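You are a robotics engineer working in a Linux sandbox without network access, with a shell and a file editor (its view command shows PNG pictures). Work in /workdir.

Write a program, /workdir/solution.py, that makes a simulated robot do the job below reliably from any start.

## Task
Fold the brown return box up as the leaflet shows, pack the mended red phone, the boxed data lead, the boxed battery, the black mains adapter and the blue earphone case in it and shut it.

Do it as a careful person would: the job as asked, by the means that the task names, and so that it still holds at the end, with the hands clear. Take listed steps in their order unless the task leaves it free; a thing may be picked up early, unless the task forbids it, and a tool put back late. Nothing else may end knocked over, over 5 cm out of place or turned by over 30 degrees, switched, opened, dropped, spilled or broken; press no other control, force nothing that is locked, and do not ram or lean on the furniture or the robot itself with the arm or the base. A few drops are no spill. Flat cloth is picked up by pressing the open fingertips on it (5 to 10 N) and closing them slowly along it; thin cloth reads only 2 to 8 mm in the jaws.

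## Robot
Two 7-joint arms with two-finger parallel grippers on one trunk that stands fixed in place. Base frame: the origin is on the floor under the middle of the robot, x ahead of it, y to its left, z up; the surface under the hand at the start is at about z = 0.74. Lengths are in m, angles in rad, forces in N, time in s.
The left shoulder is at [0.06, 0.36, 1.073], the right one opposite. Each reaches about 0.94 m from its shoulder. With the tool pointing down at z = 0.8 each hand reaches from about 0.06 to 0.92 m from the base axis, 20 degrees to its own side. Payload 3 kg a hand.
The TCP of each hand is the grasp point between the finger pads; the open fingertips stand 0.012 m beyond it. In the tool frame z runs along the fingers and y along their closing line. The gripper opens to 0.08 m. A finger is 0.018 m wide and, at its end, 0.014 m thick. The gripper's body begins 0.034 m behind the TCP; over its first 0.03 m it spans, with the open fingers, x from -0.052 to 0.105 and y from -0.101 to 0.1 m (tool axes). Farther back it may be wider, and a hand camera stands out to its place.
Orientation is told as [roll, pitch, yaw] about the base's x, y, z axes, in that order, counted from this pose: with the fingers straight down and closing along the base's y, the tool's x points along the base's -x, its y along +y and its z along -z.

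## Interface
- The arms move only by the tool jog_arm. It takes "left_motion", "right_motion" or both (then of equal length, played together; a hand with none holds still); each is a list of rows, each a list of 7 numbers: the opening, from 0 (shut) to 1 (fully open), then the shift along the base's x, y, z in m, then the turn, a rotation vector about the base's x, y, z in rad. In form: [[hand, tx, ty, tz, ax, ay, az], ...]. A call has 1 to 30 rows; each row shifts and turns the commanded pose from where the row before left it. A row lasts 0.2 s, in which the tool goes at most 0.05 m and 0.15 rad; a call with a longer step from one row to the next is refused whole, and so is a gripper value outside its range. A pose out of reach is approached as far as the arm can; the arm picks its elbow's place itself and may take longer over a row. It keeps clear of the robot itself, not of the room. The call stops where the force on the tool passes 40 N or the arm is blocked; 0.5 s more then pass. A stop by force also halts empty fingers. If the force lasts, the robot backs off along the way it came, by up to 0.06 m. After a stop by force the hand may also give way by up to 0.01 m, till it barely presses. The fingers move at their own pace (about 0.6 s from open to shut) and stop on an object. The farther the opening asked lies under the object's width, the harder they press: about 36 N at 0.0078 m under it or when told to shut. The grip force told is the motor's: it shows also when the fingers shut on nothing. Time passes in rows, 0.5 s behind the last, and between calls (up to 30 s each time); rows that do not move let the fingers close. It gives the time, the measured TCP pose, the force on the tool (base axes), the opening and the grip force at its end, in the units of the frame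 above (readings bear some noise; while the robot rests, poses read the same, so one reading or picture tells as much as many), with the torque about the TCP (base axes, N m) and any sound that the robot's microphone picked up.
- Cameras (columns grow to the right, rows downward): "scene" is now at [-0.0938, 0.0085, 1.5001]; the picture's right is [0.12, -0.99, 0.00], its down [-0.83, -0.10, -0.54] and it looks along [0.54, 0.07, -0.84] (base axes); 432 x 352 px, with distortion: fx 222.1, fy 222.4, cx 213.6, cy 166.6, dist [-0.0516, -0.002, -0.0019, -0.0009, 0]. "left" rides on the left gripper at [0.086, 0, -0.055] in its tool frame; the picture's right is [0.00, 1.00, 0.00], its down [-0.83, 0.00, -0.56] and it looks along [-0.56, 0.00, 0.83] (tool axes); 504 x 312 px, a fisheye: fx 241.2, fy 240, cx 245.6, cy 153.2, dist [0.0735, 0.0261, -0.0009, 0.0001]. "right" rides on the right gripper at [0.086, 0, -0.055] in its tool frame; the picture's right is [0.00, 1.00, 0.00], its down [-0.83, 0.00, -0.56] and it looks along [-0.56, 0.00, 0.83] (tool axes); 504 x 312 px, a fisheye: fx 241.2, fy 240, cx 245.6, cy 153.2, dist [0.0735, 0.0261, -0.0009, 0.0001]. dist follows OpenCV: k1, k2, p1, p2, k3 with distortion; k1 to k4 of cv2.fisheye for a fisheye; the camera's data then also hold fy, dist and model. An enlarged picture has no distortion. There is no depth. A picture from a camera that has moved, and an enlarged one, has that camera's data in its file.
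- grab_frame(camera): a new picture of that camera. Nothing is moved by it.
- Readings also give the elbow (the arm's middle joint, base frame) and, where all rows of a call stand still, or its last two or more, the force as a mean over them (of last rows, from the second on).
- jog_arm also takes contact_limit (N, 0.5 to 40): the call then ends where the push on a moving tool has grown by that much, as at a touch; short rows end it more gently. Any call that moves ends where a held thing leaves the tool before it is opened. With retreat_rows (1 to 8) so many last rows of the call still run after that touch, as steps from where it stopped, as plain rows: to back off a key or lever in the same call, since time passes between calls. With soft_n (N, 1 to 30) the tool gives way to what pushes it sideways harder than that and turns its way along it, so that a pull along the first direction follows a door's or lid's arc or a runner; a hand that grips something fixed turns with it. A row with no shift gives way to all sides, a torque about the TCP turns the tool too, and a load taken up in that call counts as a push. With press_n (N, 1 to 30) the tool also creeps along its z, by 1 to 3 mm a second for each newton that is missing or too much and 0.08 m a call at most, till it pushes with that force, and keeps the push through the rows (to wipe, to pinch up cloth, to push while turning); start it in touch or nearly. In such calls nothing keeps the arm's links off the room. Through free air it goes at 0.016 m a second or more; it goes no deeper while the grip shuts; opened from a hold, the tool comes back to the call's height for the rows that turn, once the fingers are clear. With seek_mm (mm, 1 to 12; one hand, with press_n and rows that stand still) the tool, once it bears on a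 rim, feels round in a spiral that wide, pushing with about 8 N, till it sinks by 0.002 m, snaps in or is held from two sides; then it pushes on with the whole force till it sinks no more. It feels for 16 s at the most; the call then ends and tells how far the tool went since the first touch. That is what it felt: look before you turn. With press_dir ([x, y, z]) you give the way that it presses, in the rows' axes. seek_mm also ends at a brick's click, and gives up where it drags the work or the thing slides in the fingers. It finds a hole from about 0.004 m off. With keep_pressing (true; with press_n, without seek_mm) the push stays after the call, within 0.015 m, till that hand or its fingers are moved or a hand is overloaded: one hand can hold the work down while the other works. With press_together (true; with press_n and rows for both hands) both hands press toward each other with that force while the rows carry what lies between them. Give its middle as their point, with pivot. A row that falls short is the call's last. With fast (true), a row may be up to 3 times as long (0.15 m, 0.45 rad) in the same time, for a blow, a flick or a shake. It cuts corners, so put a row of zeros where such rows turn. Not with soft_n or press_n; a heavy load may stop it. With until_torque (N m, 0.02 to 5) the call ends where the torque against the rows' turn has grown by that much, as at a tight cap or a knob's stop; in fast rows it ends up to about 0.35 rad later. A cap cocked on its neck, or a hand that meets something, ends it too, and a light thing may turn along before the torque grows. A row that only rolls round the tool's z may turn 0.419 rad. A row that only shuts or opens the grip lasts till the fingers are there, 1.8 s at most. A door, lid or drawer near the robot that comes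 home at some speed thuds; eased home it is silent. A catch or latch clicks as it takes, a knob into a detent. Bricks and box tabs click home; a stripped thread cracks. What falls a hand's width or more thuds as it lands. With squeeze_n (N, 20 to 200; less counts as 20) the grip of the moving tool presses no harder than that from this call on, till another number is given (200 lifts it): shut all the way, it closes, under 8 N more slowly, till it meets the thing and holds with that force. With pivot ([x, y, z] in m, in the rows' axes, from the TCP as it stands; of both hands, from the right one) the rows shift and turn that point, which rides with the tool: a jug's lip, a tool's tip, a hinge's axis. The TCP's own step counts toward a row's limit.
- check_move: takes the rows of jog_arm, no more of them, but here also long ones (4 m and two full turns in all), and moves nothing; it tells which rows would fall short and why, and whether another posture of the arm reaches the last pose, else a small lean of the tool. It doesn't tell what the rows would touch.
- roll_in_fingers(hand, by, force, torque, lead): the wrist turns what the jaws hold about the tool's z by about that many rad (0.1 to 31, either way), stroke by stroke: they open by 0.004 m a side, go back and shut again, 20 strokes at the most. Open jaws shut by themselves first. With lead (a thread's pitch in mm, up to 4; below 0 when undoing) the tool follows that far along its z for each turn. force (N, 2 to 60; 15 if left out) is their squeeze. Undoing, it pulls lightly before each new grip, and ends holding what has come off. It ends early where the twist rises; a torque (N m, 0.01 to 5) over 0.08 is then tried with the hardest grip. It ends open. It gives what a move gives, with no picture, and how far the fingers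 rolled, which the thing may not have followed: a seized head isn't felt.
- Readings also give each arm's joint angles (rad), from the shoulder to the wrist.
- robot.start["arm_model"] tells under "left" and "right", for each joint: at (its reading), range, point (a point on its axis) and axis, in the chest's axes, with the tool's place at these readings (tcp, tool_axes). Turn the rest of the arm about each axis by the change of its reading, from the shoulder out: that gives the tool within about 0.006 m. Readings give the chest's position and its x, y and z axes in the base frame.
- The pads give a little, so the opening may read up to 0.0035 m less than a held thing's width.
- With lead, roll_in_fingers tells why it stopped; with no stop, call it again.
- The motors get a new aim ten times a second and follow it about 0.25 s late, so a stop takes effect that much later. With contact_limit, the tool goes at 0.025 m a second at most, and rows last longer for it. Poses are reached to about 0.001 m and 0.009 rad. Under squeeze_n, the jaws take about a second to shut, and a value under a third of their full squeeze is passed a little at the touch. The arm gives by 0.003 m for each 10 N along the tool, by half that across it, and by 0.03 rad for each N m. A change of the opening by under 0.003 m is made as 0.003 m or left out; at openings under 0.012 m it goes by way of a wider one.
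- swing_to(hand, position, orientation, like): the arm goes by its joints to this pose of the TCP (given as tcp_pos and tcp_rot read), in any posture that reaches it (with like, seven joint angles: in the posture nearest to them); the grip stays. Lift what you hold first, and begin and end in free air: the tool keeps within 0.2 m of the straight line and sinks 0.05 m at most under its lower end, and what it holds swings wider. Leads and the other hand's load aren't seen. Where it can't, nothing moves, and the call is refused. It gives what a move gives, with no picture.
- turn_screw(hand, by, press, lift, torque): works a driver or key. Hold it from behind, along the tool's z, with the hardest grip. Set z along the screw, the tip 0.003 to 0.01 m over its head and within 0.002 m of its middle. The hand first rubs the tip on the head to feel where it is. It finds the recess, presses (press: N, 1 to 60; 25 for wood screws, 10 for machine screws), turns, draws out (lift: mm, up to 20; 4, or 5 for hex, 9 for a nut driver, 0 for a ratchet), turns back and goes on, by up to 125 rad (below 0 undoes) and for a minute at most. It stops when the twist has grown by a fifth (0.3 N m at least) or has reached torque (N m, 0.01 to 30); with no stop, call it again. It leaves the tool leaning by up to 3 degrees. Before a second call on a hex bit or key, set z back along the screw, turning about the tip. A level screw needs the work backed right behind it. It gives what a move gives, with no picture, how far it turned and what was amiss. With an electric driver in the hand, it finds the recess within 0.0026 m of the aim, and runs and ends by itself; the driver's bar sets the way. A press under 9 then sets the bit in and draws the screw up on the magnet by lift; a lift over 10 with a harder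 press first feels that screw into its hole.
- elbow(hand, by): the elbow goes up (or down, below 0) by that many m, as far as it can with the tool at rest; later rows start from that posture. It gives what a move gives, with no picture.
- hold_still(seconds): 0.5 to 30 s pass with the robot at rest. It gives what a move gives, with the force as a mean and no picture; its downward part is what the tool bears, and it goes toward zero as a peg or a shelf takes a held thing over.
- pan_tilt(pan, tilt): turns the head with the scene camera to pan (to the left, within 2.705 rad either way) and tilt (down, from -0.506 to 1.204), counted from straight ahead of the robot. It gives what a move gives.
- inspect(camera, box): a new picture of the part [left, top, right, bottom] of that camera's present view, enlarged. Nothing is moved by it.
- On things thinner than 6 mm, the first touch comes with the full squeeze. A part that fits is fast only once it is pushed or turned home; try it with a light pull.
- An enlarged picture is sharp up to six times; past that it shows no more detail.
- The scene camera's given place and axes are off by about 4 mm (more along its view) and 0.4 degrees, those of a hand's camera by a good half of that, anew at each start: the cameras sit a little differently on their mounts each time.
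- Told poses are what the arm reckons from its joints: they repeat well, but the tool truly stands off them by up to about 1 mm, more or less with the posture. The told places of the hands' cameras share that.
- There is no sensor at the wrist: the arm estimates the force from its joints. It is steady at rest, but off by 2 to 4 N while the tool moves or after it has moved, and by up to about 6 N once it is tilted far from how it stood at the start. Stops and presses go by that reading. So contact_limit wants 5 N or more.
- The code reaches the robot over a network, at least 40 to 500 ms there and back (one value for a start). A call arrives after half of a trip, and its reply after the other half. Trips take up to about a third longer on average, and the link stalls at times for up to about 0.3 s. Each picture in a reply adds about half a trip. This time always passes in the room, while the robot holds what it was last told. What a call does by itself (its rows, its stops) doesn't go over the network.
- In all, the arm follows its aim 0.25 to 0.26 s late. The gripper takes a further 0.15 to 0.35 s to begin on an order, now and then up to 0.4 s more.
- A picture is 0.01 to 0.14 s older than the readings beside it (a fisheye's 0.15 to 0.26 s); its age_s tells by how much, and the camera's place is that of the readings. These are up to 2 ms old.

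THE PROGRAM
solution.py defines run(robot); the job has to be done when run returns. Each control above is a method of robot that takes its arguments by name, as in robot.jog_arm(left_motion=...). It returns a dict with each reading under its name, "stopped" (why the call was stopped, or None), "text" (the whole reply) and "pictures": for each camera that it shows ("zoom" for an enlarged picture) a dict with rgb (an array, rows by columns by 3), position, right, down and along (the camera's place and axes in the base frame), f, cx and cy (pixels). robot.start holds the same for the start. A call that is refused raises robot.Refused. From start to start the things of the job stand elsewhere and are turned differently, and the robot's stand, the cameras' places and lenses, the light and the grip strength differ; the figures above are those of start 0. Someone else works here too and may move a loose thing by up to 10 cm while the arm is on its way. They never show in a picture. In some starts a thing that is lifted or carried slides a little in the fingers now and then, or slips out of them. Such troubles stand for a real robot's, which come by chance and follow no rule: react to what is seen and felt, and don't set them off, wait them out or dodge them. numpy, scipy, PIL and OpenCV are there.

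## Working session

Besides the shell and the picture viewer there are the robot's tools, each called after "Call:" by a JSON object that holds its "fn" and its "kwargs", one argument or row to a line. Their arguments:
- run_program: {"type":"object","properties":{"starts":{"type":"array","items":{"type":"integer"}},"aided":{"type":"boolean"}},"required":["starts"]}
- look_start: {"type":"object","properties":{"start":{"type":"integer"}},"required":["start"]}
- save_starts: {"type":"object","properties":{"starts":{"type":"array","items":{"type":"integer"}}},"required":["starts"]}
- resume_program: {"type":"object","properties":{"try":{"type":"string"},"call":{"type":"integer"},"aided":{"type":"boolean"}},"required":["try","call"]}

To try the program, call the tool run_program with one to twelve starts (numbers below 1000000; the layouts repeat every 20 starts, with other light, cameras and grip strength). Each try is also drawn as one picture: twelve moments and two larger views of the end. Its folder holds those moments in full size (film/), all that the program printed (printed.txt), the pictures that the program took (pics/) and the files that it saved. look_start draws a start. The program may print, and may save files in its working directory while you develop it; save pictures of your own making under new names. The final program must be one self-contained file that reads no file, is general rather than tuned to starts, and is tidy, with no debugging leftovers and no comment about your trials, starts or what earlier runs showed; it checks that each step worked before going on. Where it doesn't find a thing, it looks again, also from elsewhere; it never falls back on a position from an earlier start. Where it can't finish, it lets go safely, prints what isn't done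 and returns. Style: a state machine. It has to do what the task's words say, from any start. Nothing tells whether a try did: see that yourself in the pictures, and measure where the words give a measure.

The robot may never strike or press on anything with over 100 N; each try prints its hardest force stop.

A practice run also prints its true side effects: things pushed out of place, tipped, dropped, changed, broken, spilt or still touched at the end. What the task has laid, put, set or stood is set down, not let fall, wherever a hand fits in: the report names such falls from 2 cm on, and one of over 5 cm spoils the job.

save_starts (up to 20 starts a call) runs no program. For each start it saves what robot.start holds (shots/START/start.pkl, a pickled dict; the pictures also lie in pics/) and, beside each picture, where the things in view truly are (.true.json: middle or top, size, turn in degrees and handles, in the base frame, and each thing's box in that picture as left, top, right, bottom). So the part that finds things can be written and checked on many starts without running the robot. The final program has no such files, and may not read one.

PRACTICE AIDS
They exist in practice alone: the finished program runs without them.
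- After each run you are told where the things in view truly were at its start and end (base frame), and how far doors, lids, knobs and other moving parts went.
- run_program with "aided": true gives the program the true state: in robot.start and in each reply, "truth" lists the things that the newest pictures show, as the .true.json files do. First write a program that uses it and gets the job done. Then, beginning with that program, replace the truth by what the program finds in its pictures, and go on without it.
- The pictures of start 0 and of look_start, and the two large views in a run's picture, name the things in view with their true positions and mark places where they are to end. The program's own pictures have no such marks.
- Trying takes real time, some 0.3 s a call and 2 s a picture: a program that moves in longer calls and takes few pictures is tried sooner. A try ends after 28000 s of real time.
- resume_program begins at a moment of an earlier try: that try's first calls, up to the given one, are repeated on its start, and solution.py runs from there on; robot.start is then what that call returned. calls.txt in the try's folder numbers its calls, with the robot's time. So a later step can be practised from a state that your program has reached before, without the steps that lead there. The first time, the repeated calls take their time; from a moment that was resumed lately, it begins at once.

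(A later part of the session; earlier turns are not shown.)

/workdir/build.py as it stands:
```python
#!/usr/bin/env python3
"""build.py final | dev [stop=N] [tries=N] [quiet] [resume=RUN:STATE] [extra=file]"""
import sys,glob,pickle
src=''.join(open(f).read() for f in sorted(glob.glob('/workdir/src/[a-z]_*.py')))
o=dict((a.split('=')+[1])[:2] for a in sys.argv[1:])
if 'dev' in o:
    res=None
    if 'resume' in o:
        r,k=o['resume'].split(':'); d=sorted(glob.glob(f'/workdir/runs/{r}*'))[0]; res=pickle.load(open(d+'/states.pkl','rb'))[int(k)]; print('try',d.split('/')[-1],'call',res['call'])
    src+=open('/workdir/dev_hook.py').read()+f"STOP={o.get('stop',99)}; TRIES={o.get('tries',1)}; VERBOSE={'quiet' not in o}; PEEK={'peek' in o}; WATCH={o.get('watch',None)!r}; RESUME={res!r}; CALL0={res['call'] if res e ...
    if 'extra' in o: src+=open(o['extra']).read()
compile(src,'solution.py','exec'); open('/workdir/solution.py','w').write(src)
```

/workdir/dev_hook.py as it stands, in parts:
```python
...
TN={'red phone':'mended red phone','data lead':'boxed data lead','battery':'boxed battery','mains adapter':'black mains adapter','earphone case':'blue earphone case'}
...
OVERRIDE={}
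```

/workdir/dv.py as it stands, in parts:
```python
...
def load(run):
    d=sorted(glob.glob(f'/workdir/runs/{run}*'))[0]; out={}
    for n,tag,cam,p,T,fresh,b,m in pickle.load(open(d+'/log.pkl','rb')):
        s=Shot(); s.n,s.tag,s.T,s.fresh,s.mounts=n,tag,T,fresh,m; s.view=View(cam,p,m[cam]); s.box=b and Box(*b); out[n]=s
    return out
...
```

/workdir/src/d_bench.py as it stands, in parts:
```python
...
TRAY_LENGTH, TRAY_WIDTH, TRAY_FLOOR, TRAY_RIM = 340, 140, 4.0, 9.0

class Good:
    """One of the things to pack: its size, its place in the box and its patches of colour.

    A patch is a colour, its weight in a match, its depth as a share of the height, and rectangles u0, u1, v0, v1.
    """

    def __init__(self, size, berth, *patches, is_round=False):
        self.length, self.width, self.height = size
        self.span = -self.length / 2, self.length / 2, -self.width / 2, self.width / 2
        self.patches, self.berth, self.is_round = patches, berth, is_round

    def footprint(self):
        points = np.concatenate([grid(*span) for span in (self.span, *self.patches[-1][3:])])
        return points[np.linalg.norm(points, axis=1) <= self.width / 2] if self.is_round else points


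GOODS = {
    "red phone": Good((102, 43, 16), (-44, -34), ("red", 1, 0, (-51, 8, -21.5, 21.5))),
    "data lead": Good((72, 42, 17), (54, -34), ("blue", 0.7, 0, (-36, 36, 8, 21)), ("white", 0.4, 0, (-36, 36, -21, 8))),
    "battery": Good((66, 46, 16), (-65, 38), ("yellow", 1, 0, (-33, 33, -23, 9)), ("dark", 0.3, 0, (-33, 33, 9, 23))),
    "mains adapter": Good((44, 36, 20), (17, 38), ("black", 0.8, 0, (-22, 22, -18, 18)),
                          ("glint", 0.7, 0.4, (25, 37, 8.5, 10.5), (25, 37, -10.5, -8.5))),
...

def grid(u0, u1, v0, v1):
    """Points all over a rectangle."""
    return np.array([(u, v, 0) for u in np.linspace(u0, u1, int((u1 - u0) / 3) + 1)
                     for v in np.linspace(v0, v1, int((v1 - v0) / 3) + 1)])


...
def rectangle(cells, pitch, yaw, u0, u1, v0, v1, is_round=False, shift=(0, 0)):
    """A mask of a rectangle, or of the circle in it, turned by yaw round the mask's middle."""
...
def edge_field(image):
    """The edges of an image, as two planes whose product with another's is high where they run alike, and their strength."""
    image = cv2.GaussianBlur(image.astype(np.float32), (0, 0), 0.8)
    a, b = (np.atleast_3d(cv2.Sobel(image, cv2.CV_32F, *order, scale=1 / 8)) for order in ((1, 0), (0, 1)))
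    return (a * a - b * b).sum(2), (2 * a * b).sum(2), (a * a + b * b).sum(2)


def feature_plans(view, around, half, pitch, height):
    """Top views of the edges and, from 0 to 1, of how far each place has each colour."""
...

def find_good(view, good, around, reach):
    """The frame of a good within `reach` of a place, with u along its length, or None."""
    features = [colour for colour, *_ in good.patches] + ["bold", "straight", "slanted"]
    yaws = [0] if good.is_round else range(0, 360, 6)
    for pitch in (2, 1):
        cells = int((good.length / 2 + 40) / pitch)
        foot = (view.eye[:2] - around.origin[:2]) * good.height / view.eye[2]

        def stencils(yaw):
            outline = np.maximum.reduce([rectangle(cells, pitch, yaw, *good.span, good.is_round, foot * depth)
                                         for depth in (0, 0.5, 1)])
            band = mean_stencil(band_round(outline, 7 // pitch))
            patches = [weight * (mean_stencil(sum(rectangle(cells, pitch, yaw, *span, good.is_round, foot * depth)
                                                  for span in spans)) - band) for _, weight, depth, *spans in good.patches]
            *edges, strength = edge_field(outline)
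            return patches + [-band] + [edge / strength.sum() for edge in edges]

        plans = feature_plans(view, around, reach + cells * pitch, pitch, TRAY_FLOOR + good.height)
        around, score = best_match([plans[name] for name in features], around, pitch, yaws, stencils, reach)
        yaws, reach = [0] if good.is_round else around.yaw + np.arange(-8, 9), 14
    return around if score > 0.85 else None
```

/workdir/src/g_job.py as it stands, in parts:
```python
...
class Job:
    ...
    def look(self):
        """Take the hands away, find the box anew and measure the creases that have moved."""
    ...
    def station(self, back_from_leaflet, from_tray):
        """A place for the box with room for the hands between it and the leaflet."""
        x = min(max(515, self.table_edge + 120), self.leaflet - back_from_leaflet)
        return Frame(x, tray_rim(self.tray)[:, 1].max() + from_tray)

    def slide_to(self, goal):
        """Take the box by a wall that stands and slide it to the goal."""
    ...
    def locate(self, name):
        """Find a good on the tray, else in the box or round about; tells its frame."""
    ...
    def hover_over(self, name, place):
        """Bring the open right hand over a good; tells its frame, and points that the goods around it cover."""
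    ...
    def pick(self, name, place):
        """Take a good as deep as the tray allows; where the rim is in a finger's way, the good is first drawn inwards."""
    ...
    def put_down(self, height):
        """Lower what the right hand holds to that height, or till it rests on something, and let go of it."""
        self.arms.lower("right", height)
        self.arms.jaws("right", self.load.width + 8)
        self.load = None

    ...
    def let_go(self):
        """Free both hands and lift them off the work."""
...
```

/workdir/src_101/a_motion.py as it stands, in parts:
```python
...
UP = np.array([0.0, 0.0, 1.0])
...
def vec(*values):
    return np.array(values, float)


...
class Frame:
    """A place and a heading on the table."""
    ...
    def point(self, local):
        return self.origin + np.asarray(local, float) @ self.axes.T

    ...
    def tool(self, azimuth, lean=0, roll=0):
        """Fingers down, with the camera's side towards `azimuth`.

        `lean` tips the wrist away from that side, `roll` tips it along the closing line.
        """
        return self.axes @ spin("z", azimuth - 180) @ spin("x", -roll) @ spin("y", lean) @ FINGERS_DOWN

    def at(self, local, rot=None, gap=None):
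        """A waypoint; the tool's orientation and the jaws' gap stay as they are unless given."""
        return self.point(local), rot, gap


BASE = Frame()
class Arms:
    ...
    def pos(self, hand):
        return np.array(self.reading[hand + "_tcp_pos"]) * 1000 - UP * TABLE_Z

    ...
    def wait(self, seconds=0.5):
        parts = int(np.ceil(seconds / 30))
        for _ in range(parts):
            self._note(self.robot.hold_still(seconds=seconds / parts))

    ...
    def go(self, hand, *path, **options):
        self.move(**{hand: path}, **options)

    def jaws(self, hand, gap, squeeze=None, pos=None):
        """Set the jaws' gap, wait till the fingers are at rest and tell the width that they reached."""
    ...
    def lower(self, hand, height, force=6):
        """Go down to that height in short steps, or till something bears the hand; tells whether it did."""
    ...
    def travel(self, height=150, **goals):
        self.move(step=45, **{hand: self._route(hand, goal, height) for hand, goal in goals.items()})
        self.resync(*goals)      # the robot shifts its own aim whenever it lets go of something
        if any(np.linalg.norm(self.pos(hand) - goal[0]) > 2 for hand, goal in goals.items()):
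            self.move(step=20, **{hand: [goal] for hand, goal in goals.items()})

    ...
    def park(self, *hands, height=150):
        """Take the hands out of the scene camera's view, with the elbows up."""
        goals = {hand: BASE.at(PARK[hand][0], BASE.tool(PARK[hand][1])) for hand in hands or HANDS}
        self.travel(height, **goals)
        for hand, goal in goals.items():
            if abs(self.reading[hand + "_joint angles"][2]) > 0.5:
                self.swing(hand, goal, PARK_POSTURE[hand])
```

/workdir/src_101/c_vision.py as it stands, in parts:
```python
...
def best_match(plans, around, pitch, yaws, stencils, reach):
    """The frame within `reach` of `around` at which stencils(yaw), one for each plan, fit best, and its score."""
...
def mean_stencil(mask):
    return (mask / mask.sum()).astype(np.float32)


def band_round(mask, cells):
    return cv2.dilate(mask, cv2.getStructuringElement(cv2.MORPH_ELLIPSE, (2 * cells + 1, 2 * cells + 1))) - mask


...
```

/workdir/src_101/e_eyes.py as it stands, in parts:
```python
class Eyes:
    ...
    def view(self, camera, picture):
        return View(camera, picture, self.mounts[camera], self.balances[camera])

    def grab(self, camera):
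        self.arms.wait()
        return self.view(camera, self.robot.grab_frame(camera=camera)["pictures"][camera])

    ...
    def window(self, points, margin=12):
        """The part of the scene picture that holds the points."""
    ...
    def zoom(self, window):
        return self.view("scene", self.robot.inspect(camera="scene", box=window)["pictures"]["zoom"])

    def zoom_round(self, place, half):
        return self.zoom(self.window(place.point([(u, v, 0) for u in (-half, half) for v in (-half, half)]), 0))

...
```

View /workdir/v/m.png

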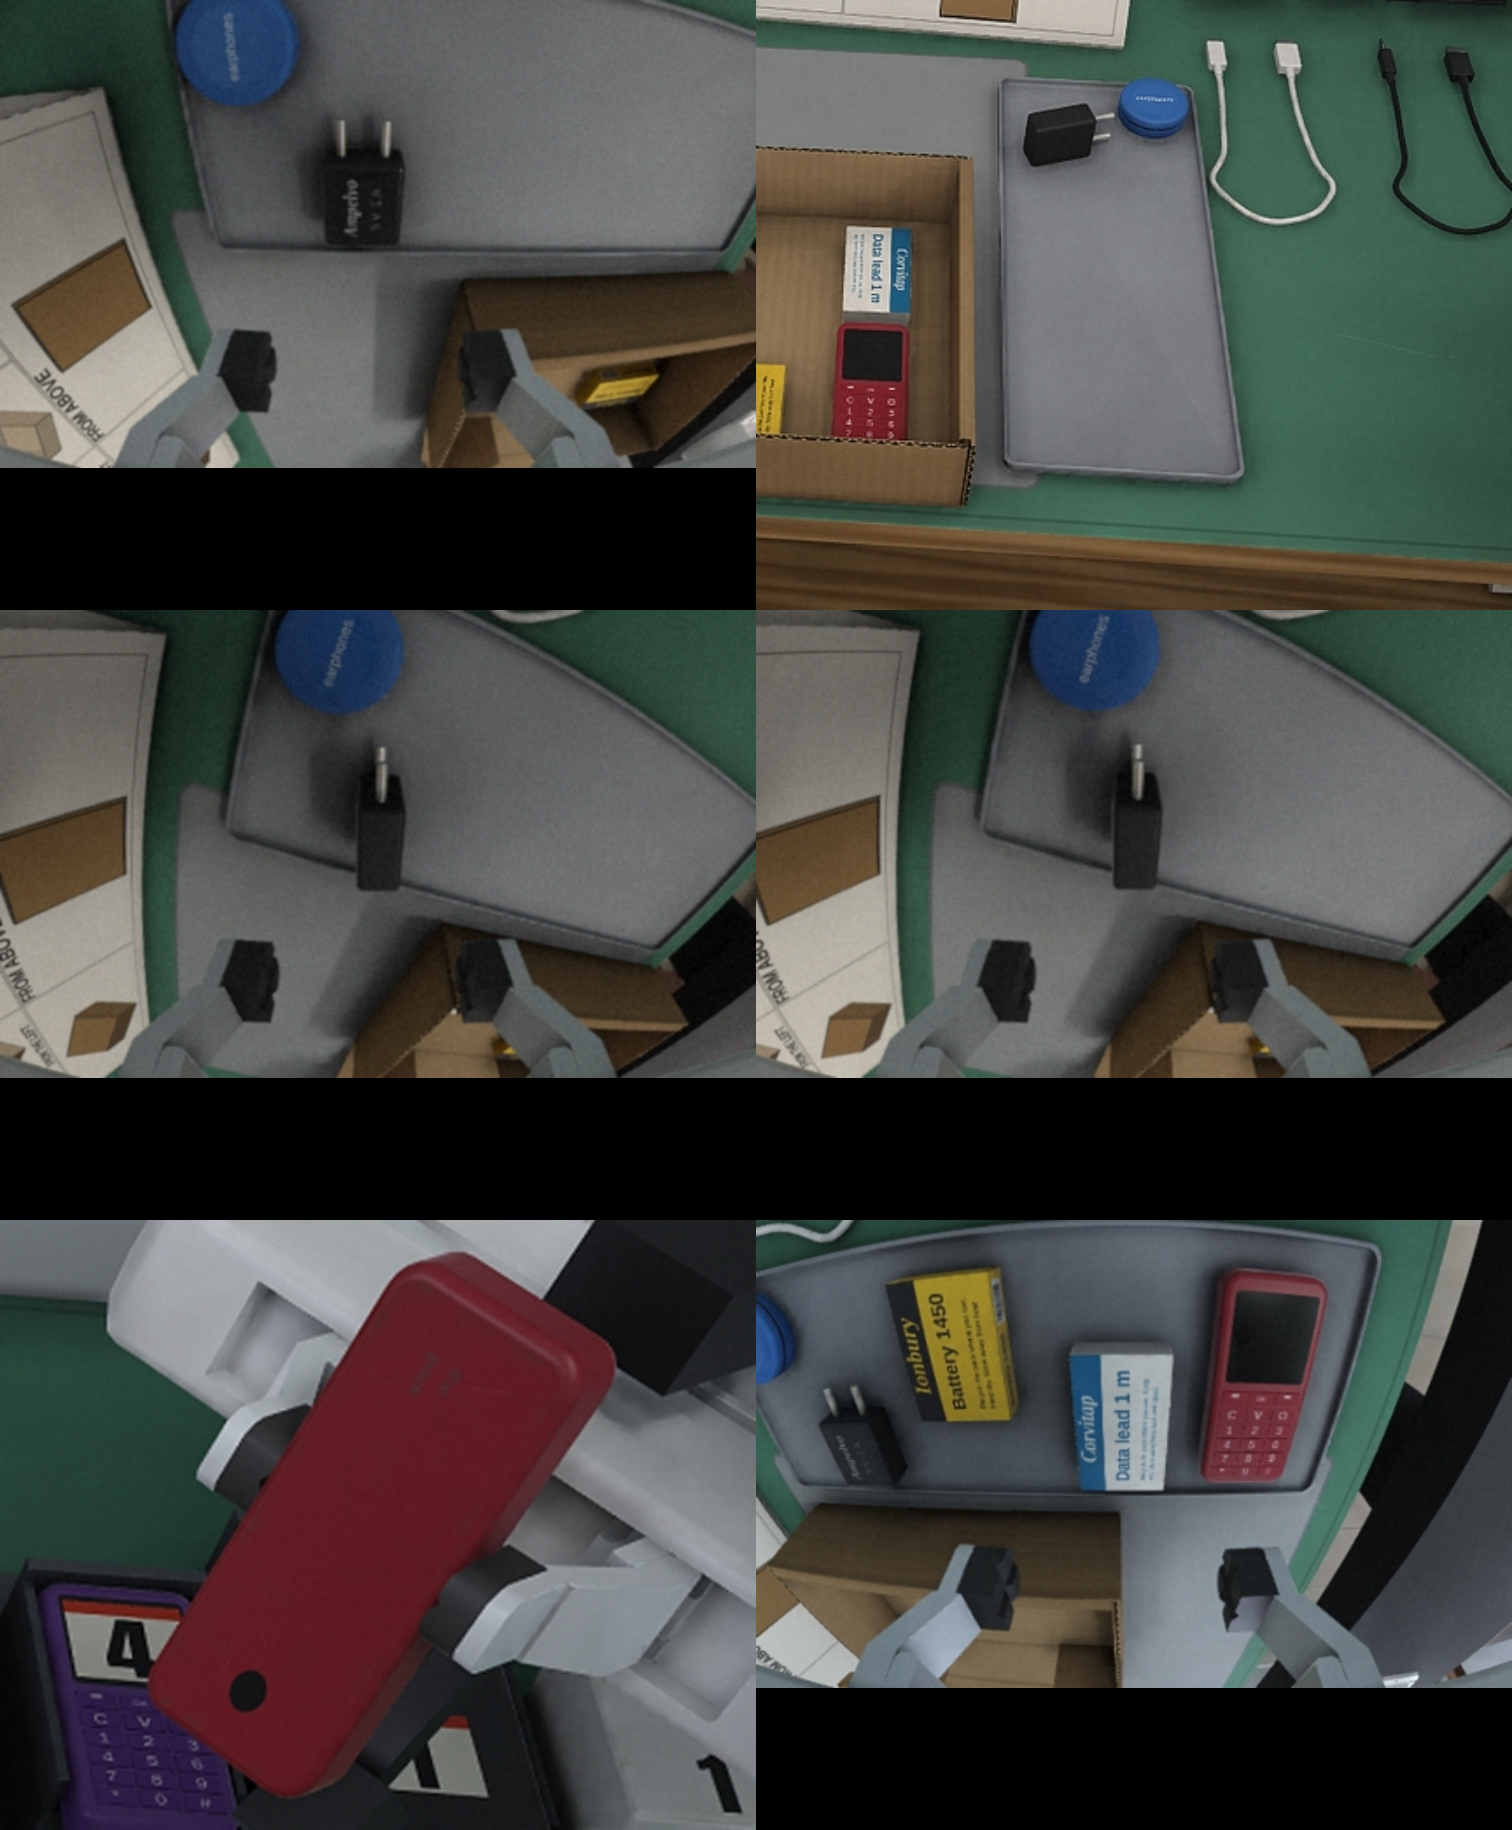

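```bash
cd /workdir; cat > x4.py <<E
def show(job,robot):
    arms=job.arms; job.look()
    for name in list(GOODS)[:0:-1]:
      try:
        place=job.locate(name); job.pick(name,place); p,r=arms.aim['right']; p=p.copy()
        q=vec(520,-300,300)
        arms.go('right',BASE.at((*p[:2],200)),BASE.at(q,BASE.tool(300,-50)),BASE.at(q,BASE.tool(310,-100)),step=30)
        arms.wait(); job.eyes.zoom(job.eyes.window(q+vec(-60,0,60)*vec(1,0,1)*np.array([[1],[-1]]))); print(name,SPY.n)
        arms.go('right',BASE.at(q,BASE.tool(300,-50)),BASE.at((*p[:2],200),r),BASE.at(p+10*UP),step=30); job.put_down(19); arms.go('right',BASE.at(p+80*UP),step=30)
      except Setback as e: print(name,e); job.let_go()
OVERRIDE[12]=show
E
./build.py dev stop=13 resume=094:12 extra=x4.py
```

```text
try 094_start0 call 452
```

Call:
{"fn": "resume_program", "kwargs": {
  "try": "094_start0",
  "call": 452,
  "aided": true
}}

```text
start 0: the program ran to its end; ended at 1031 s after 147 calls; force stops 0; side effects: none; picture: runs/104_start0/film.png
truly, at the start (base frame, m): brown return box middle [0.434, 0.16, 0.741], turned 3.0 degrees; mended red phone middle [0.329, -0.192, 0.752], turned -90.0 degrees; brown return box inside top [0.434, 0.162, 0.743], turned 3.0 degrees; boxed data lead middle [0.404, -0.174, 0.752], turned -90.0 degrees; boxed battery middle [0.478, -0.212, 0.752], turned -90.0 degrees; black mains adapter middle [0.549, -0.168, 0.754], turned -90.0 degrees; blue earphone case middle [0.599, -0.23, 0.753], turned -90.0 degrees; box leaflet middle [0.789, 0.08, 0.873], turned -89.0 degrees; grey goods tray middle [0.461, -0.192, 0.744], turned -90.0 degrees; white charging lead middle [0.567, -0.31, 0.742]; brown return box right side middle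 [0.576, 0.167, 0.741], turned to 0.0 degrees (shut 90.0, open 0.0); black charging lead middle [0.567, -0.434, 0.742]; brown return box right front ear middle [0.581, 0.049, 0.741], turned to -0.0 degrees (shut 90.0, open 0.0); small flat plug middle [0.666, -0.284, 0.744], turned -90.0 degrees; wide plug middle [0.667, -0.336, 0.744], turned -90.0 degrees; brown return box right back ear middle [0.57, 0.284, 0.741], turned to 0.0 degrees (shut 90.0, open 0.0)
truly, at the end (base frame, m): brown return box middle [0.518, -0.01, 0.741], turned 0.0 degrees; mended red phone middle [0.33, -0.192, 0.752], turned -90.0 degrees; brown return box inside top [0.518, -0.008, 0.743], turned 0.0 degrees; boxed data lead middle [0.404, -0.174, 0.752], turned -90.0 degrees; boxed battery middle [0.478, -0.212, 0.752], turned -90.0 degrees; black mains adapter middle [0.549, -0.168, 0.754], turned -90.0 degrees; blue earphone case middle [0.579, -0.23, 0.753], turned -90.0 degrees; grey goods tray middle [0.462, -0.192, 0.744], turned -90.0 degrees; brown return box wall top middle [0.519, -0.099, 0.803], turned to 82.0 degrees (shut 90.0, open 0.0); brown return box front wall middle [0.519, -0.102, 0.772], turned to 89.6 degrees (shut 90.0, open 0.0); brown return box inner wall middle [0.519, -0.095, 0.773], turned to 97.3 degrees (shut 90.0, open 0.0); brown return box left side middle [0.407, -0.011, 0.772], turned to 91.2 degrees (shut 90.0, open 0.0); white charging lead middle [0.567, -0.31, 0.742]; brown return box left back ear middle [0.436, 0.076, 0.771], turned to 92.9 degrees (shut 90.0, open 0.0); brown return box right side middle [0.63, -0.009, 0.772], turned to 88.9 degrees (shut 90.0, open 0.0); small flat plug middle [0.666, -0.284, 0.744], turned -90.0 degrees
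truly, parts that move: brown return box right side turns from 90 (shut) to 0 (open) degrees: 0 at the start, 0 to 88.9 on the way, 88.9 at the end; brown return box right front ear turns from 90 (shut) to 0 (open) degrees: -0 at the start, -0 to -0 on the way, -0 at the end; brown return box right back ear turns from 90 (shut) to 0 (open) degrees: 0 at the start, 0 to 0 on the way, 0 at the end; brown return box lid flap turns from 90 (shut) to 0 (open) degrees: 65.9 at the start, 65.9 to 65.9 on the way, 65.9 at the end; brown return box wall top turns from 90 (shut) to 0 (open) degrees: 82 at the start, 82 to 82 on the way, 82 at the end; brown return box front wall turns from 90 (shut) to 0 (open) degrees: 89.6 at the start, 89.6 to 89.6 on the way, 89.6 at the end; brown return box inner wall turns from 90 (shut) to 0 (open) degrees: 97.3 at the start, 97.3 to 97.3 on the way, 97.3 at the end; brown return box left side turns from 90 (shut) to 0 (open) degrees: 91.2 at the start, 91.2 to 91.2 on the way, 91.2 at the end
12 pack the red phone @452
  look@456 (519,-11,0.5) err 0.5 -1.2 0.5 q=0.78
earphone case 485
mains adapter 520
battery 554
data lead 588
end state 13/19 calls 599 clock 1030.3 real 215
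```

```bash
cd /workdir; python3 - <<E
import cv2,numpy as np
d='runs/104_start0/pics/'
ims=[cv2.imread(d+f'{n}_zoom.png') for n in (485,520,554,588)]
ims=[cv2.resize(i,(600,int(i.shape[0]*600/i.shape[1]))) for i in ims]
cv2.imwrite('v/m.png',np.vstack([np.hstack(ims[i:i+2]) for i in (0,2)]))
E
```

```text
[ WARN:0@0.014] global loadsave.cpp:275 findDecoder imread_('runs/104_start0/pics/485_zoom.png'): can't open/read file: check file path/integrity
[ WARN:0@0.014] global loadsave.cpp:275 findDecoder imread_('runs/104_start0/pics/520_zoom.png'): can't open/read file: check file path/integrity
[ WARN:0@0.014] global loadsave.cpp:275 findDecoder imread_('runs/104_start0/pics/554_zoom.png'): can't open/read file: check file path/integrity
[ WARN:0@0.014] global loadsave.cpp:275 findDecoder imread_('runs/104_start0/pics/588_zoom.png'): can't open/read file: check file path/integrity
Traceback (most recent call last):
  File "<stdin>", line 4, in <module>
AttributeError: 'NoneType' object has no attribute 'shape'
```

View /workdir/v/m.png

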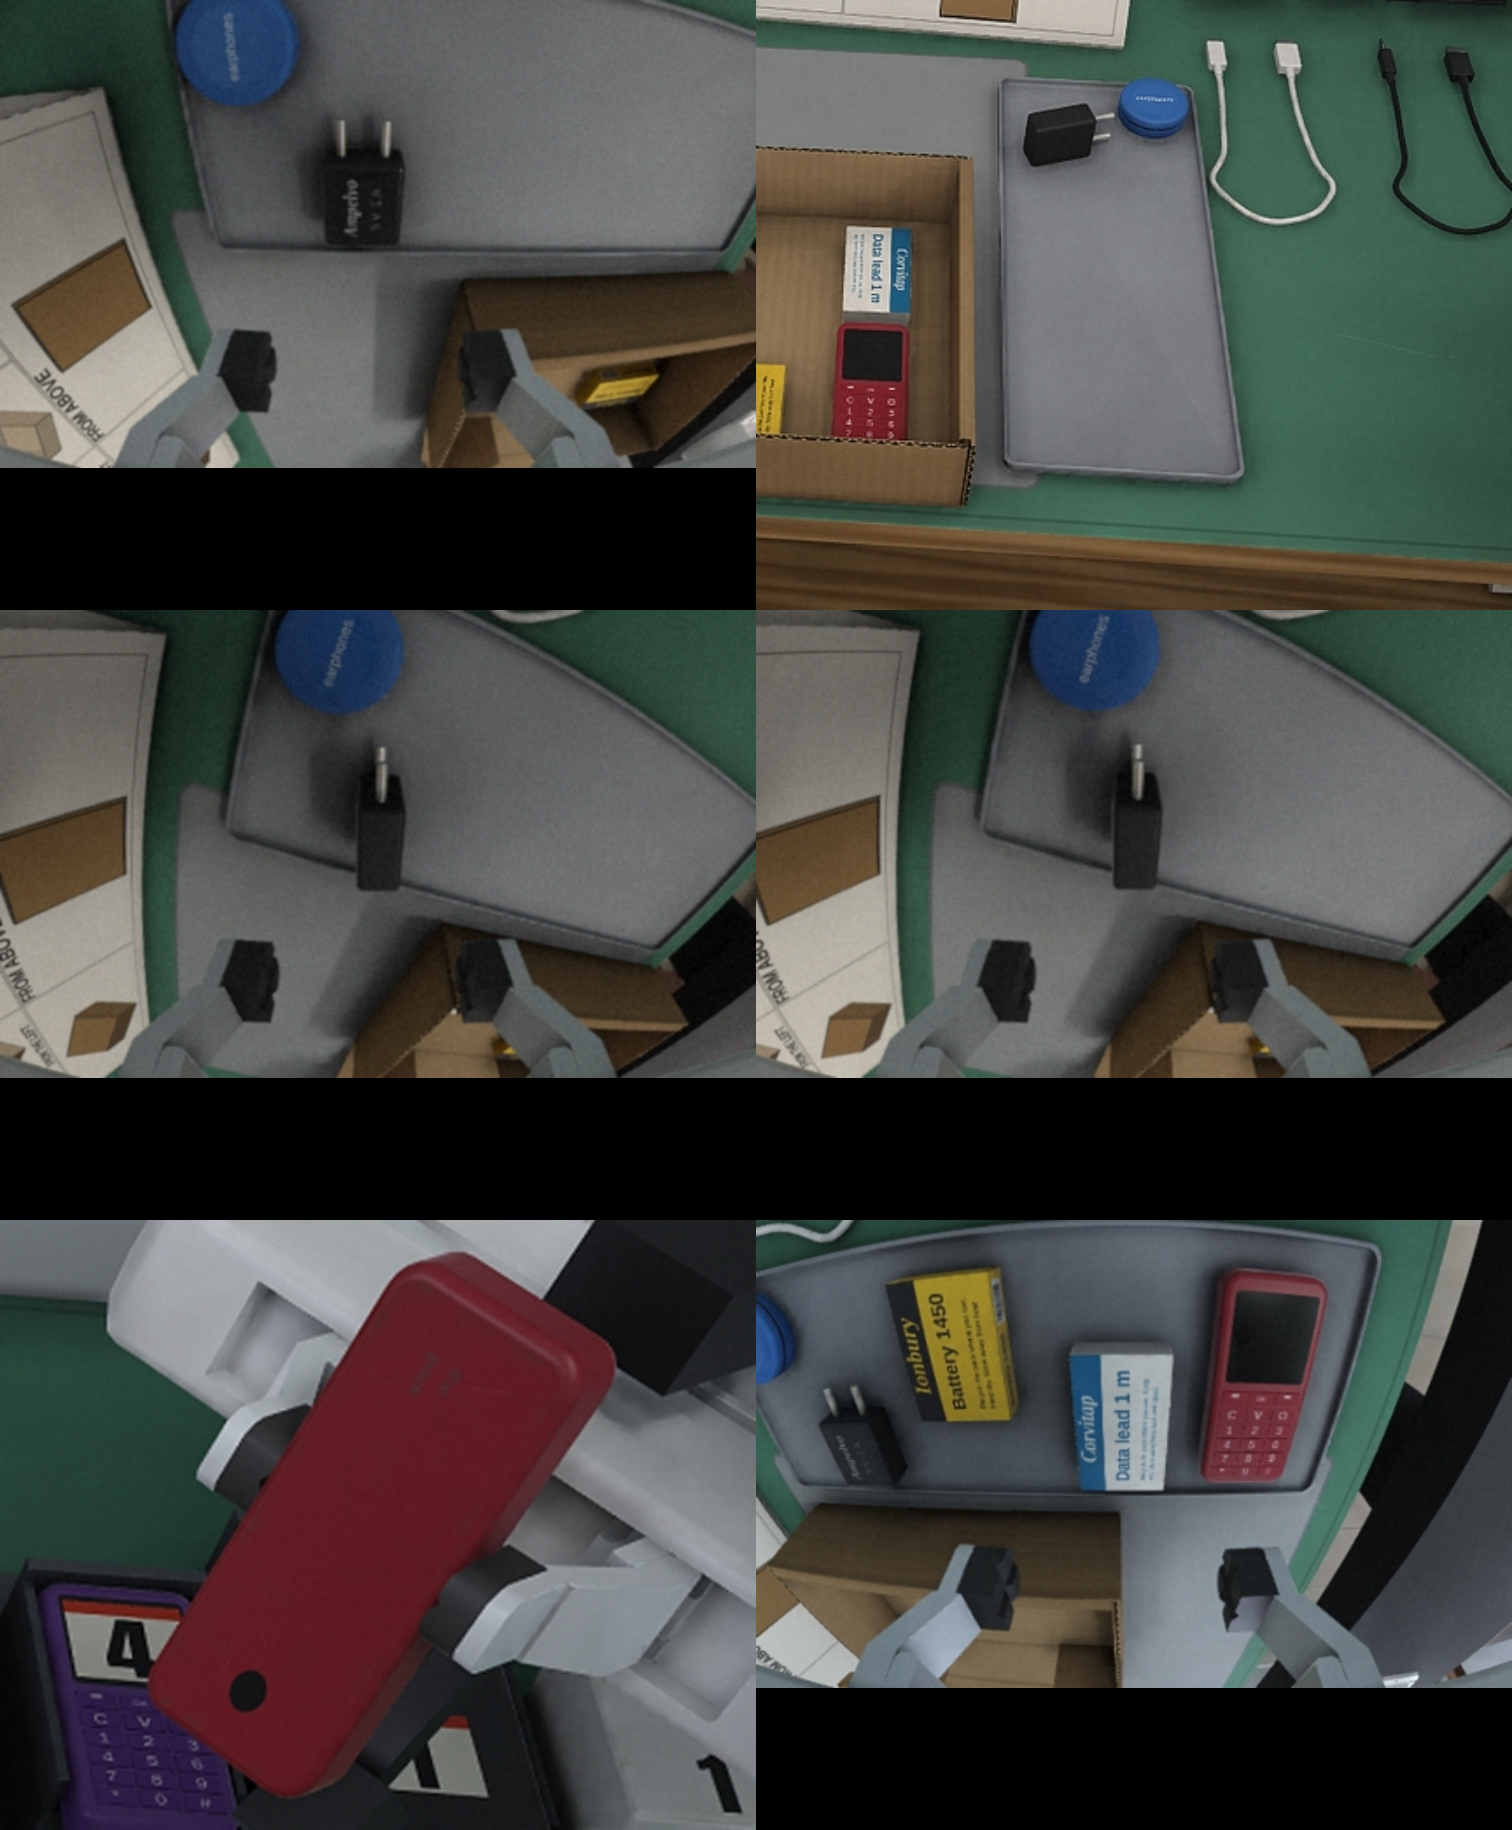

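```bash
cd /workdir; ./py <<E
L=load('104')
ims=[cv2.resize(L[n].view.picture['rgb'][...,::-1],None,fx=.9,fy=.9) for n in (485,520,554,588)]
print(ims[0].shape)
cv2.imwrite('v/m.png',np.vstack([np.hstack(ims[i:i+2]) for i in (0,2)]))
E
```

```text
(314, 389, 3)
```

View /workdir/v/m.png

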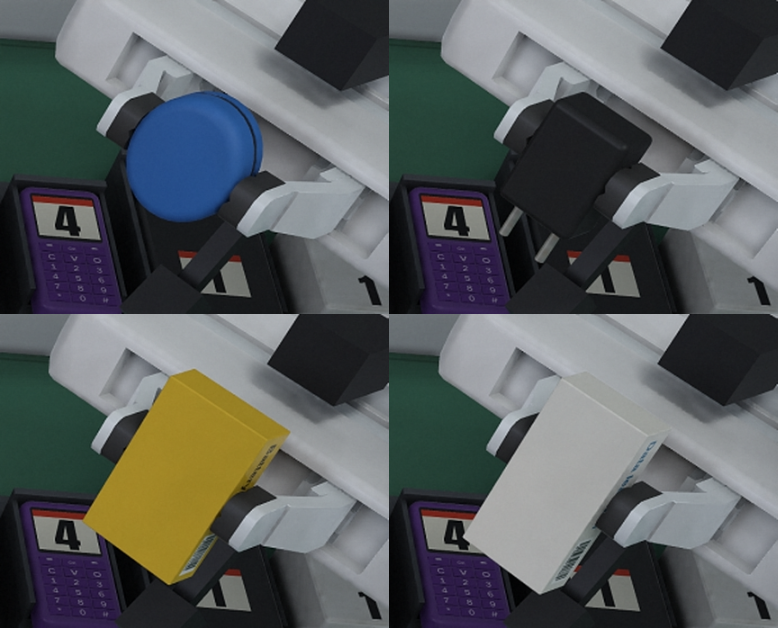

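```bash
cd /workdir; cat > x5.py <<E
def stand(job,robot):
    arms=job.arms; job.look()
    for name in ('earphone case','battery','data lead','mains adapter'):
      try:
        good=GOODS[name]; place=job.locate(name); job.pick(name,place); p,r=arms.aim['right']; p=p.copy()
        g=Frame(p[0],p[1],270)
        # tilt by rolling the hand and let it slide out on its edge
        arms.go('right',BASE.at((*p[:2],200)),step=30)
        s=job.tray.point({'earphone case':(130,-20,0),'battery':(40,-20,0),'data lead':(-50,-10,0),'mains adapter':(85,10,0)}[name])
        g=Frame(s[0],s[1],270)
        arms.go('right',g.at((0,0,160),g.tool(0,0,68)),step=30)
        arms.lower('right',0,force=6) if 0 else None
        arms.go('right',g.at((0,0,110)),step=30)
        print(name,arms.lower('right',30),arms.pos('right'))
        arms.jaws('right',good.width+10); job.load=None
        arms.go('right',g.at((0,0,200)),g.at((0,0,200),g.tool(0)),step=30)
        job.eyes.grab('right'); t=SPY.T[TN[name]]; print(name,t['centre'],t['yaw'],t['tilt'])
      except Setback as e: print(name,e); job.let_go()
def stand(job,robot):
    arms=job.arms; job.look()
    for name in ('earphone case','battery','data lead'):
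      try:
        good=GOODS[name]; place=job.locate(name); place,_=job.hover_over(name,place)
        # take it by its ends with the wrist leaning one way, put it down leaning the other way
        g=Frame(place.x,place.y,180)
        job.slide_to(job.station(175,235))
        arms.travel(150,right=g.at((0,0,120),g.tool(0,45),min(80,good.length+14)))
        arms.go('right',g.at((0,0,40)),step=20); arms.lower('right',20)
        print(name,arms.jaws('right',0,squeeze=20),arms.pos('right'))
        arms.go('right',g.at((0,0,130)),g.at((0,0,130),g.tool(0,-40)),g.at((0,0,50)),step=20)
        print(arms.lower('right',20),arms.pos('right'))
        arms.jaws('right',min(80,good.length+14))
        arms.go('right',g.at((0,0,150)),step=15); arms.park('right',height=200)
        job.eyes.zoom_round(job.tray,210); t=SPY.T[TN[name]]; print(name,t['centre'],t['yaw'],t['tilt'])
      except Setback as e: print(name,e); job.let_go()
    job.slide_to(job.station(175,115))
    job.eyes.zoom_round(job.tray,210)
OVERRIDE[12]=stand
E
./build.py dev stop=13 resume=094:12 extra=x5.py
```

```text
try 094_start0 call 452
```

Call:
{"fn": "resume_program", "kwargs": {
  "try": "094_start0",
  "call": 452,
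  "aided": true
}}

```text
start 0: the program ran to its end; ended at 989 s after 99 calls; force stops 1, the hardest at 69 N; side effects: none; picture: runs/105_start0/film.png
truly, at the start (base frame, m): brown return box middle [0.434, 0.16, 0.741], turned 3.0 degrees; mended red phone middle [0.329, -0.192, 0.752], turned -90.0 degrees; brown return box inside top [0.434, 0.162, 0.743], turned 3.0 degrees; boxed data lead middle [0.404, -0.174, 0.752], turned -90.0 degrees; boxed battery middle [0.478, -0.212, 0.752], turned -90.0 degrees; black mains adapter middle [0.549, -0.168, 0.754], turned -90.0 degrees; blue earphone case middle [0.599, -0.23, 0.753], turned -90.0 degrees; box leaflet middle [0.789, 0.08, 0.873], turned -89.0 degrees; grey goods tray middle [0.461, -0.192, 0.744], turned -90.0 degrees; white charging lead middle [0.567, -0.31, 0.742]; brown return box right side middle [0.576, 0.167, 0.741], turned to 0.0 degrees (shut 90.0, open 0.0); black charging lead middle [0.567, -0.434, 0.742]; brown return box right front ear middle [0.581, 0.049, 0.741], turned to -0.0 degrees (shut 90.0, open 0.0); small flat plug middle [0.666, -0.284, 0.744], turned -90.0 degrees; wide plug middle [0.667, -0.336, 0.744], turned -90.0 degrees; brown return box right back ear middle [0.57, 0.284, 0.741], turned to 0.0 degrees (shut 90.0, open 0.0)
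truly, at the end (base frame, m): brown return box middle [0.515, -0.014, 0.741], turned 0.0 degrees; mended red phone middle [0.328, -0.19, 0.752], turned -89.0 degrees; brown return box inside top [0.515, -0.012, 0.743], turned 0.0 degrees; boxed data lead middle [0.403, -0.171, 0.752], turned -89.0 degrees; boxed battery middle [0.485, -0.208, 0.767], turned -89.0 degrees; black mains adapter middle [0.548, -0.162, 0.754], turned -89.0 degrees; blue earphone case middle [0.602, -0.226, 0.768], turned -97.0 degrees; black charging lead middle [0.567, -0.434, 0.742]; white charging lead middle [0.568, -0.558, 0.742]; white charging lead middle [0.567, -0.31, 0.742]; brown return box lid flap middle [0.517, 0.293, 0.858], turned to 65.9 degrees (shut 90.0, open 0.0); wide plug middle [0.667, -0.46, 0.744], turned -90.0 degrees; round pin plug middle [0.67, -0.408, 0.744], turned -90.0 degrees; small flat plug middle [0.666, -0.532, 0.744], turned -90.0 degrees; wide plug middle [0.667, -0.336, 0.744], turned -90.0 degrees; grey goods tray middle [0.461, -0.187, 0.744], turned -89.0 degrees
truly, parts that move: brown return box right side turns from 90 (shut) to 0 (open) degrees: 0 at the start, 0 to 88.9 on the way, 88.9 at the end; brown return box right front ear turns from 90 (shut) to 0 (open) degrees: -0 at the start, -0 to -0 on the way, -0 at the end; brown return box right back ear turns from 90 (shut) to 0 (open) degrees: 0 at the start, 0 to 93.7 on the way, 93.6 at the end; brown return box lid flap turns from 90 (shut) to 0 (open) degrees: 65.9 at the start, 65.9 to 65.9 on the way, 65.9 at the end; brown return box wall top turns from 90 (shut) to 0 (open) degrees: 82 at the start, 81.9 to 82.4 on the way, 81.9 at the end; brown return box front wall turns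 from 90 (shut) to 0 (open) degrees: 89.6 at the start, 89.6 to 89.7 on the way, 89.6 at the end; brown return box inner wall turns from 90 (shut) to 0 (open) degrees: 97.3 at the start, 97.1 to 98.1 on the way, 97.3 at the end; brown return box left side turns from 90 (shut) to 0 (open) degrees: 91.2 at the start, 91.2 to 91.2 on the way, 91.2 at the end
12 pack the red phone @452
  look@456 (518,-11,0.6) err 0.5 -1.3 0.6 q=0.78
  look@472 (514,106,0.0) err 0.0 -1.5 0.0 q=0.91 l=7/5 lw=86/91
earphone case 47.5 [ 599.4 -232.7   19.8]
True [ 599.4 -231.7   41.2]
earphone case [0.602, -0.226, 0.768] -97.0 90
battery 65.8 [ 479.  -211.7   22.1]
True [ 477.9 -208.7   33.5]
battery [0.485, -0.208, 0.767] -89.0 90
data lead stopped in row 4 (right hand): the force on the tool passed its limit at 69 N (the readings are from after the stop); the commanded pose is now the measured one
  look@550 (516,-15,-0.2) err 0.7 -1.2 -0.2 q=0.78
end state 13/19 calls 551 clock 987.9 real 171
```

```bash
cd /workdir; ls runs | tail -3; ./py <<E
L=load('105')
print([(n,s.view.camera) for n,s in L.items()])
im=L[max(L)].view.picture['rgb'][...,::-1]
cv2.imwrite('v/m.png',cv2.resize(im,None,fx=2,fy=2,interpolation=cv2.INTER_CUBIC))
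E
```

```text
103_start0
104_start0
105_start0
[(455, 'scene'), (456, 'scene'), (458, 'scene'), (462, 'right'), (465, 'scene'), (472, 'scene'), (496, 'scene'), (498, 'scene'), (502, 'right'), (529, 'scene'), (531, 'scene'), (535, 'right'), (543, 'scene'), (550, 'scene'), (551, 'scene')]
```

View /workdir/v/m.png

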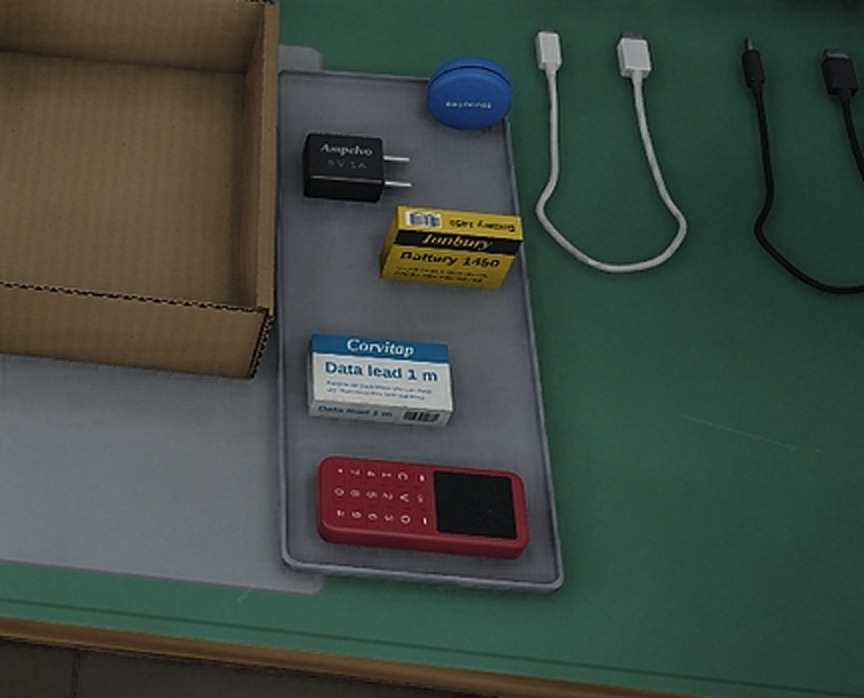

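```bash
cd /workdir; cp -r src src_105; python3 - <<'E'
p='src/d_bench.py'; s=open(p).read()
a=s.index('class Good:'); b=s.index('def grid(')
s=s[:a]+'''class Shape:
    """A good as it lies: its size and its patches of colour.

    A patch is a colour, its weight in a match, its depth as a share of the height, and rectangles u0, u1, v0, v1.
    """

    def __init__(self, size, colour, patches=(), is_round=False):
        self.length, self.width, self.height = size
        self.span = -self.length / 2, self.length / 2, -self.width / 2, self.width / 2
        self.patches, self.is_round = patches or [(colour, 1, 0, self.span)], is_round


class Good:
    """One of the things to pack: its place in the box, and its shapes face up, face down and on its side."""

    def __init__(self, size, berth, colour, *patches, is_round=False):
        length, width, height = size
        self.berth = berth
        self.shapes = [Shape(size, colour, patches, is_round), Shape(size, colour, (), is_round),
                       Shape((length, height, width), colour)]


class Sighting(Frame):
    """A good where a picture shows it, with u along its length."""

    def __init__(self, place, shape, score):
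        super().__init__(place.x, place.y, place.yaw)
        self.shape, self.score = shape, score

    def footprint(self):
        shape = self.shape
        points = np.concatenate([grid(*span) for span in (shape.span, *shape.patches[-1][3:])])
        return self.point(points[np.linalg.norm(points, axis=1) <= shape.width / 2] if shape.is_round else points)


GOODS = {
    "red phone": Good((102, 43, 16), (-44, -34), "red", ("red", 1, 0, (-51, 8, -21.5, 21.5))),
    "data lead": Good((72, 42, 17), (54, -34), "white",
                      ("blue", 0.7, 0, (-36, 36, 8, 21)), ("white", 0.4, 0, (-36, 36, -21, 8))),
    "battery": Good((66, 46, 16), (-65, 38), "yellow",
                    ("yellow", 1, 0, (-33, 33, -23, 9)), ("dark", 0.3, 0, (-33, 33, 9, 23))),
    "mains adapter": Good((44, 36, 20), (17, 38), "black", ("black", 0.8, 0, (-22, 22, -18, 18)),
                          ("glint", 0.7, 0.4, (25, 37, 8.5, 10.5), (25, 37, -10.5, -8.5))),
    "earphone case": Good((48, 48, 18), (75, 40), "blue", is_round=True),
}


'''+s[b:]
a=s.index('def find_good(')
s=s[:a]+'''def match_shape(view, shape, around, reach):
    """Where a shape fits the picture best within `reach` of a place."""
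    features = [colour for colour, *_ in shape.patches] + ["bold", "straight", "slanted"]
    yaws = [0] if shape.is_round else range(0, 360, 6)
    for pitch in (2, 1):
        cells = int((shape.length / 2 + 40) / pitch)
        foot = (view.eye[:2] - around.origin[:2]) * shape.height / view.eye[2]

        def stencils(yaw):
            def mask(span, depth):
                return rectangle(cells, pitch, yaw, *span, shape.is_round, foot * depth)

            outline = np.maximum.reduce([mask(shape.span, depth) for depth in (0, 0.5, 1)])
            band = mean_stencil(band_round(outline, 7 // pitch))
            patches = [weight * (mean_stencil(sum(mask(span, depth) for span in spans)) - band)
                       for _, weight, depth, *spans in shape.patches]
            *edges, strength = edge_field(outline)
            return patches + [-band] + [edge / strength.sum() for edge in edges]

        plans = feature_plans(view, around, reach + cells * pitch, pitch, TRAY_FLOOR + shape.height)
        around, score = best_match([plans[name] for name in features], around, pitch, yaws, stencils, reach)
        yaws, reach = [0] if shape.is_round else around.yaw + np.arange(-8, 9), 14
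    return Sighting(around, shape, score)


def find_good(view, good, around, reach):
    """The sighting of a good within `reach` of a place, or None."""
    seen = max((match_shape(view, shape, around, reach) for shape in good.shapes), key=lambda match: match.score)
    return seen if seen.score > 0.85 else None
'''
open(p,'w').write(s)
E
cat t_g2.py | head -40; ls -d runs/09[3-9]* runs/10[01]* | tr '\n' ' '; nproc
```

```text
from t_set import *
from multiprocessing import Pool
def job(r):
    cv2.setNumThreads(1)
    L=load(r); cc=cardcol(L); out=[]
    for s in L.values():
        if not s.tag.startswith('pack') or s.view.camera=='left': continue
        c=np.mean(cc[s.view.camera],0); v=View(s.view.camera,s.view.picture,s.mounts[s.view.camera],CARD_COLOUR*c[1]/c)
        for n,g in GOODS.items():
            t=truth(s,n)
            if t is None or (v.camera=='right' and n not in s.tag and TN[n] not in s.fresh): continue
            inbox=np.abs(s.box.local(t.origin)[:2]).max()<100
            px=v.project(t.point(g.outline())+UP*20)
            vis=v.shows(px,2).all() and (v.camera=='scene' or px[:,1].max()<0.68*312)
            tray=Frame(*np.array(s.T['grey goods tray']['centre'][:2])*1000)
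            if v.camera=='scene':
                if inbox and np.linalg.norm(v.project(tray.origin)-(v.picture['rgb'].shape[1]/2,v.picture['rgb'].shape[0]/2))>80: continue
                f=find_good(v,g,tray,170); kind='absent' if inbox else 'scene'
                if not inbox and not vis: continue
            else:
                if not vis: continue
                f=find_good(v,g,Frame(t.x+7,t.y-9),60 if inbox else 110); kind='box' if inbox else 'hand'
            e=f.origin-t.origin if f else vec(999,999,0)
            out.append((kind,n,r,s.n,e[0],e[1],0 if g.is_round or not f else wrap(2*(f.yaw-t.yaw))/2,f.score if f else 0,n in s.tag))
    return out
if __name__=='__main__':
    t0=time.time()
    with Pool(2) as p: R=sum(p.map(job,[r for r in RUNS if len(sys.argv)<2 or any(a in r for a in sys.argv[1:])]),[])
    pickle.dump(R,open('v/R.pkl','wb')); np.set_printoptions(precision=2)
    for kind in ('scene','hand','box','absent'):
        for n in GOODS:
            a=np.array([x[4:8] for x in R if x[:2]==(kind,n)])
            if len(a)==0: continue
            d=np.hypot(a[:,0],a[:,1])
            if kind=='absent': print(kind,n,len(a),'score',np.sort(a[d>25,3])[-6:])
            else: print(kind,n,len(a),'err',np.percentile(d,[50,90,100]).round(1),'yaw',np.percentile(abs(a[:,2]),[50,90,100]),'score',np.percentile(a[:,3],[0,10,50]))
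    for x in R:
        if x[0]!='absent' and (np.hypot(x[4],x[5])>6 or abs(x[6])>5): print(*x[:4],np.array(x[4:8]),x[8])
    print(time.time()-t0)
runs/093_start0 runs/094_start0 runs/095_start0 runs/096_start0 runs/097_start0 runs/098_start0 runs/099_start10 runs/099_start11 runs/099_start12 runs/099_start2 runs/099_start3 runs/099_start4 runs/099_start5 runs/099_start6 runs/099_start7 runs/099_start9 runs/100_start3 runs/101_start3 2
```

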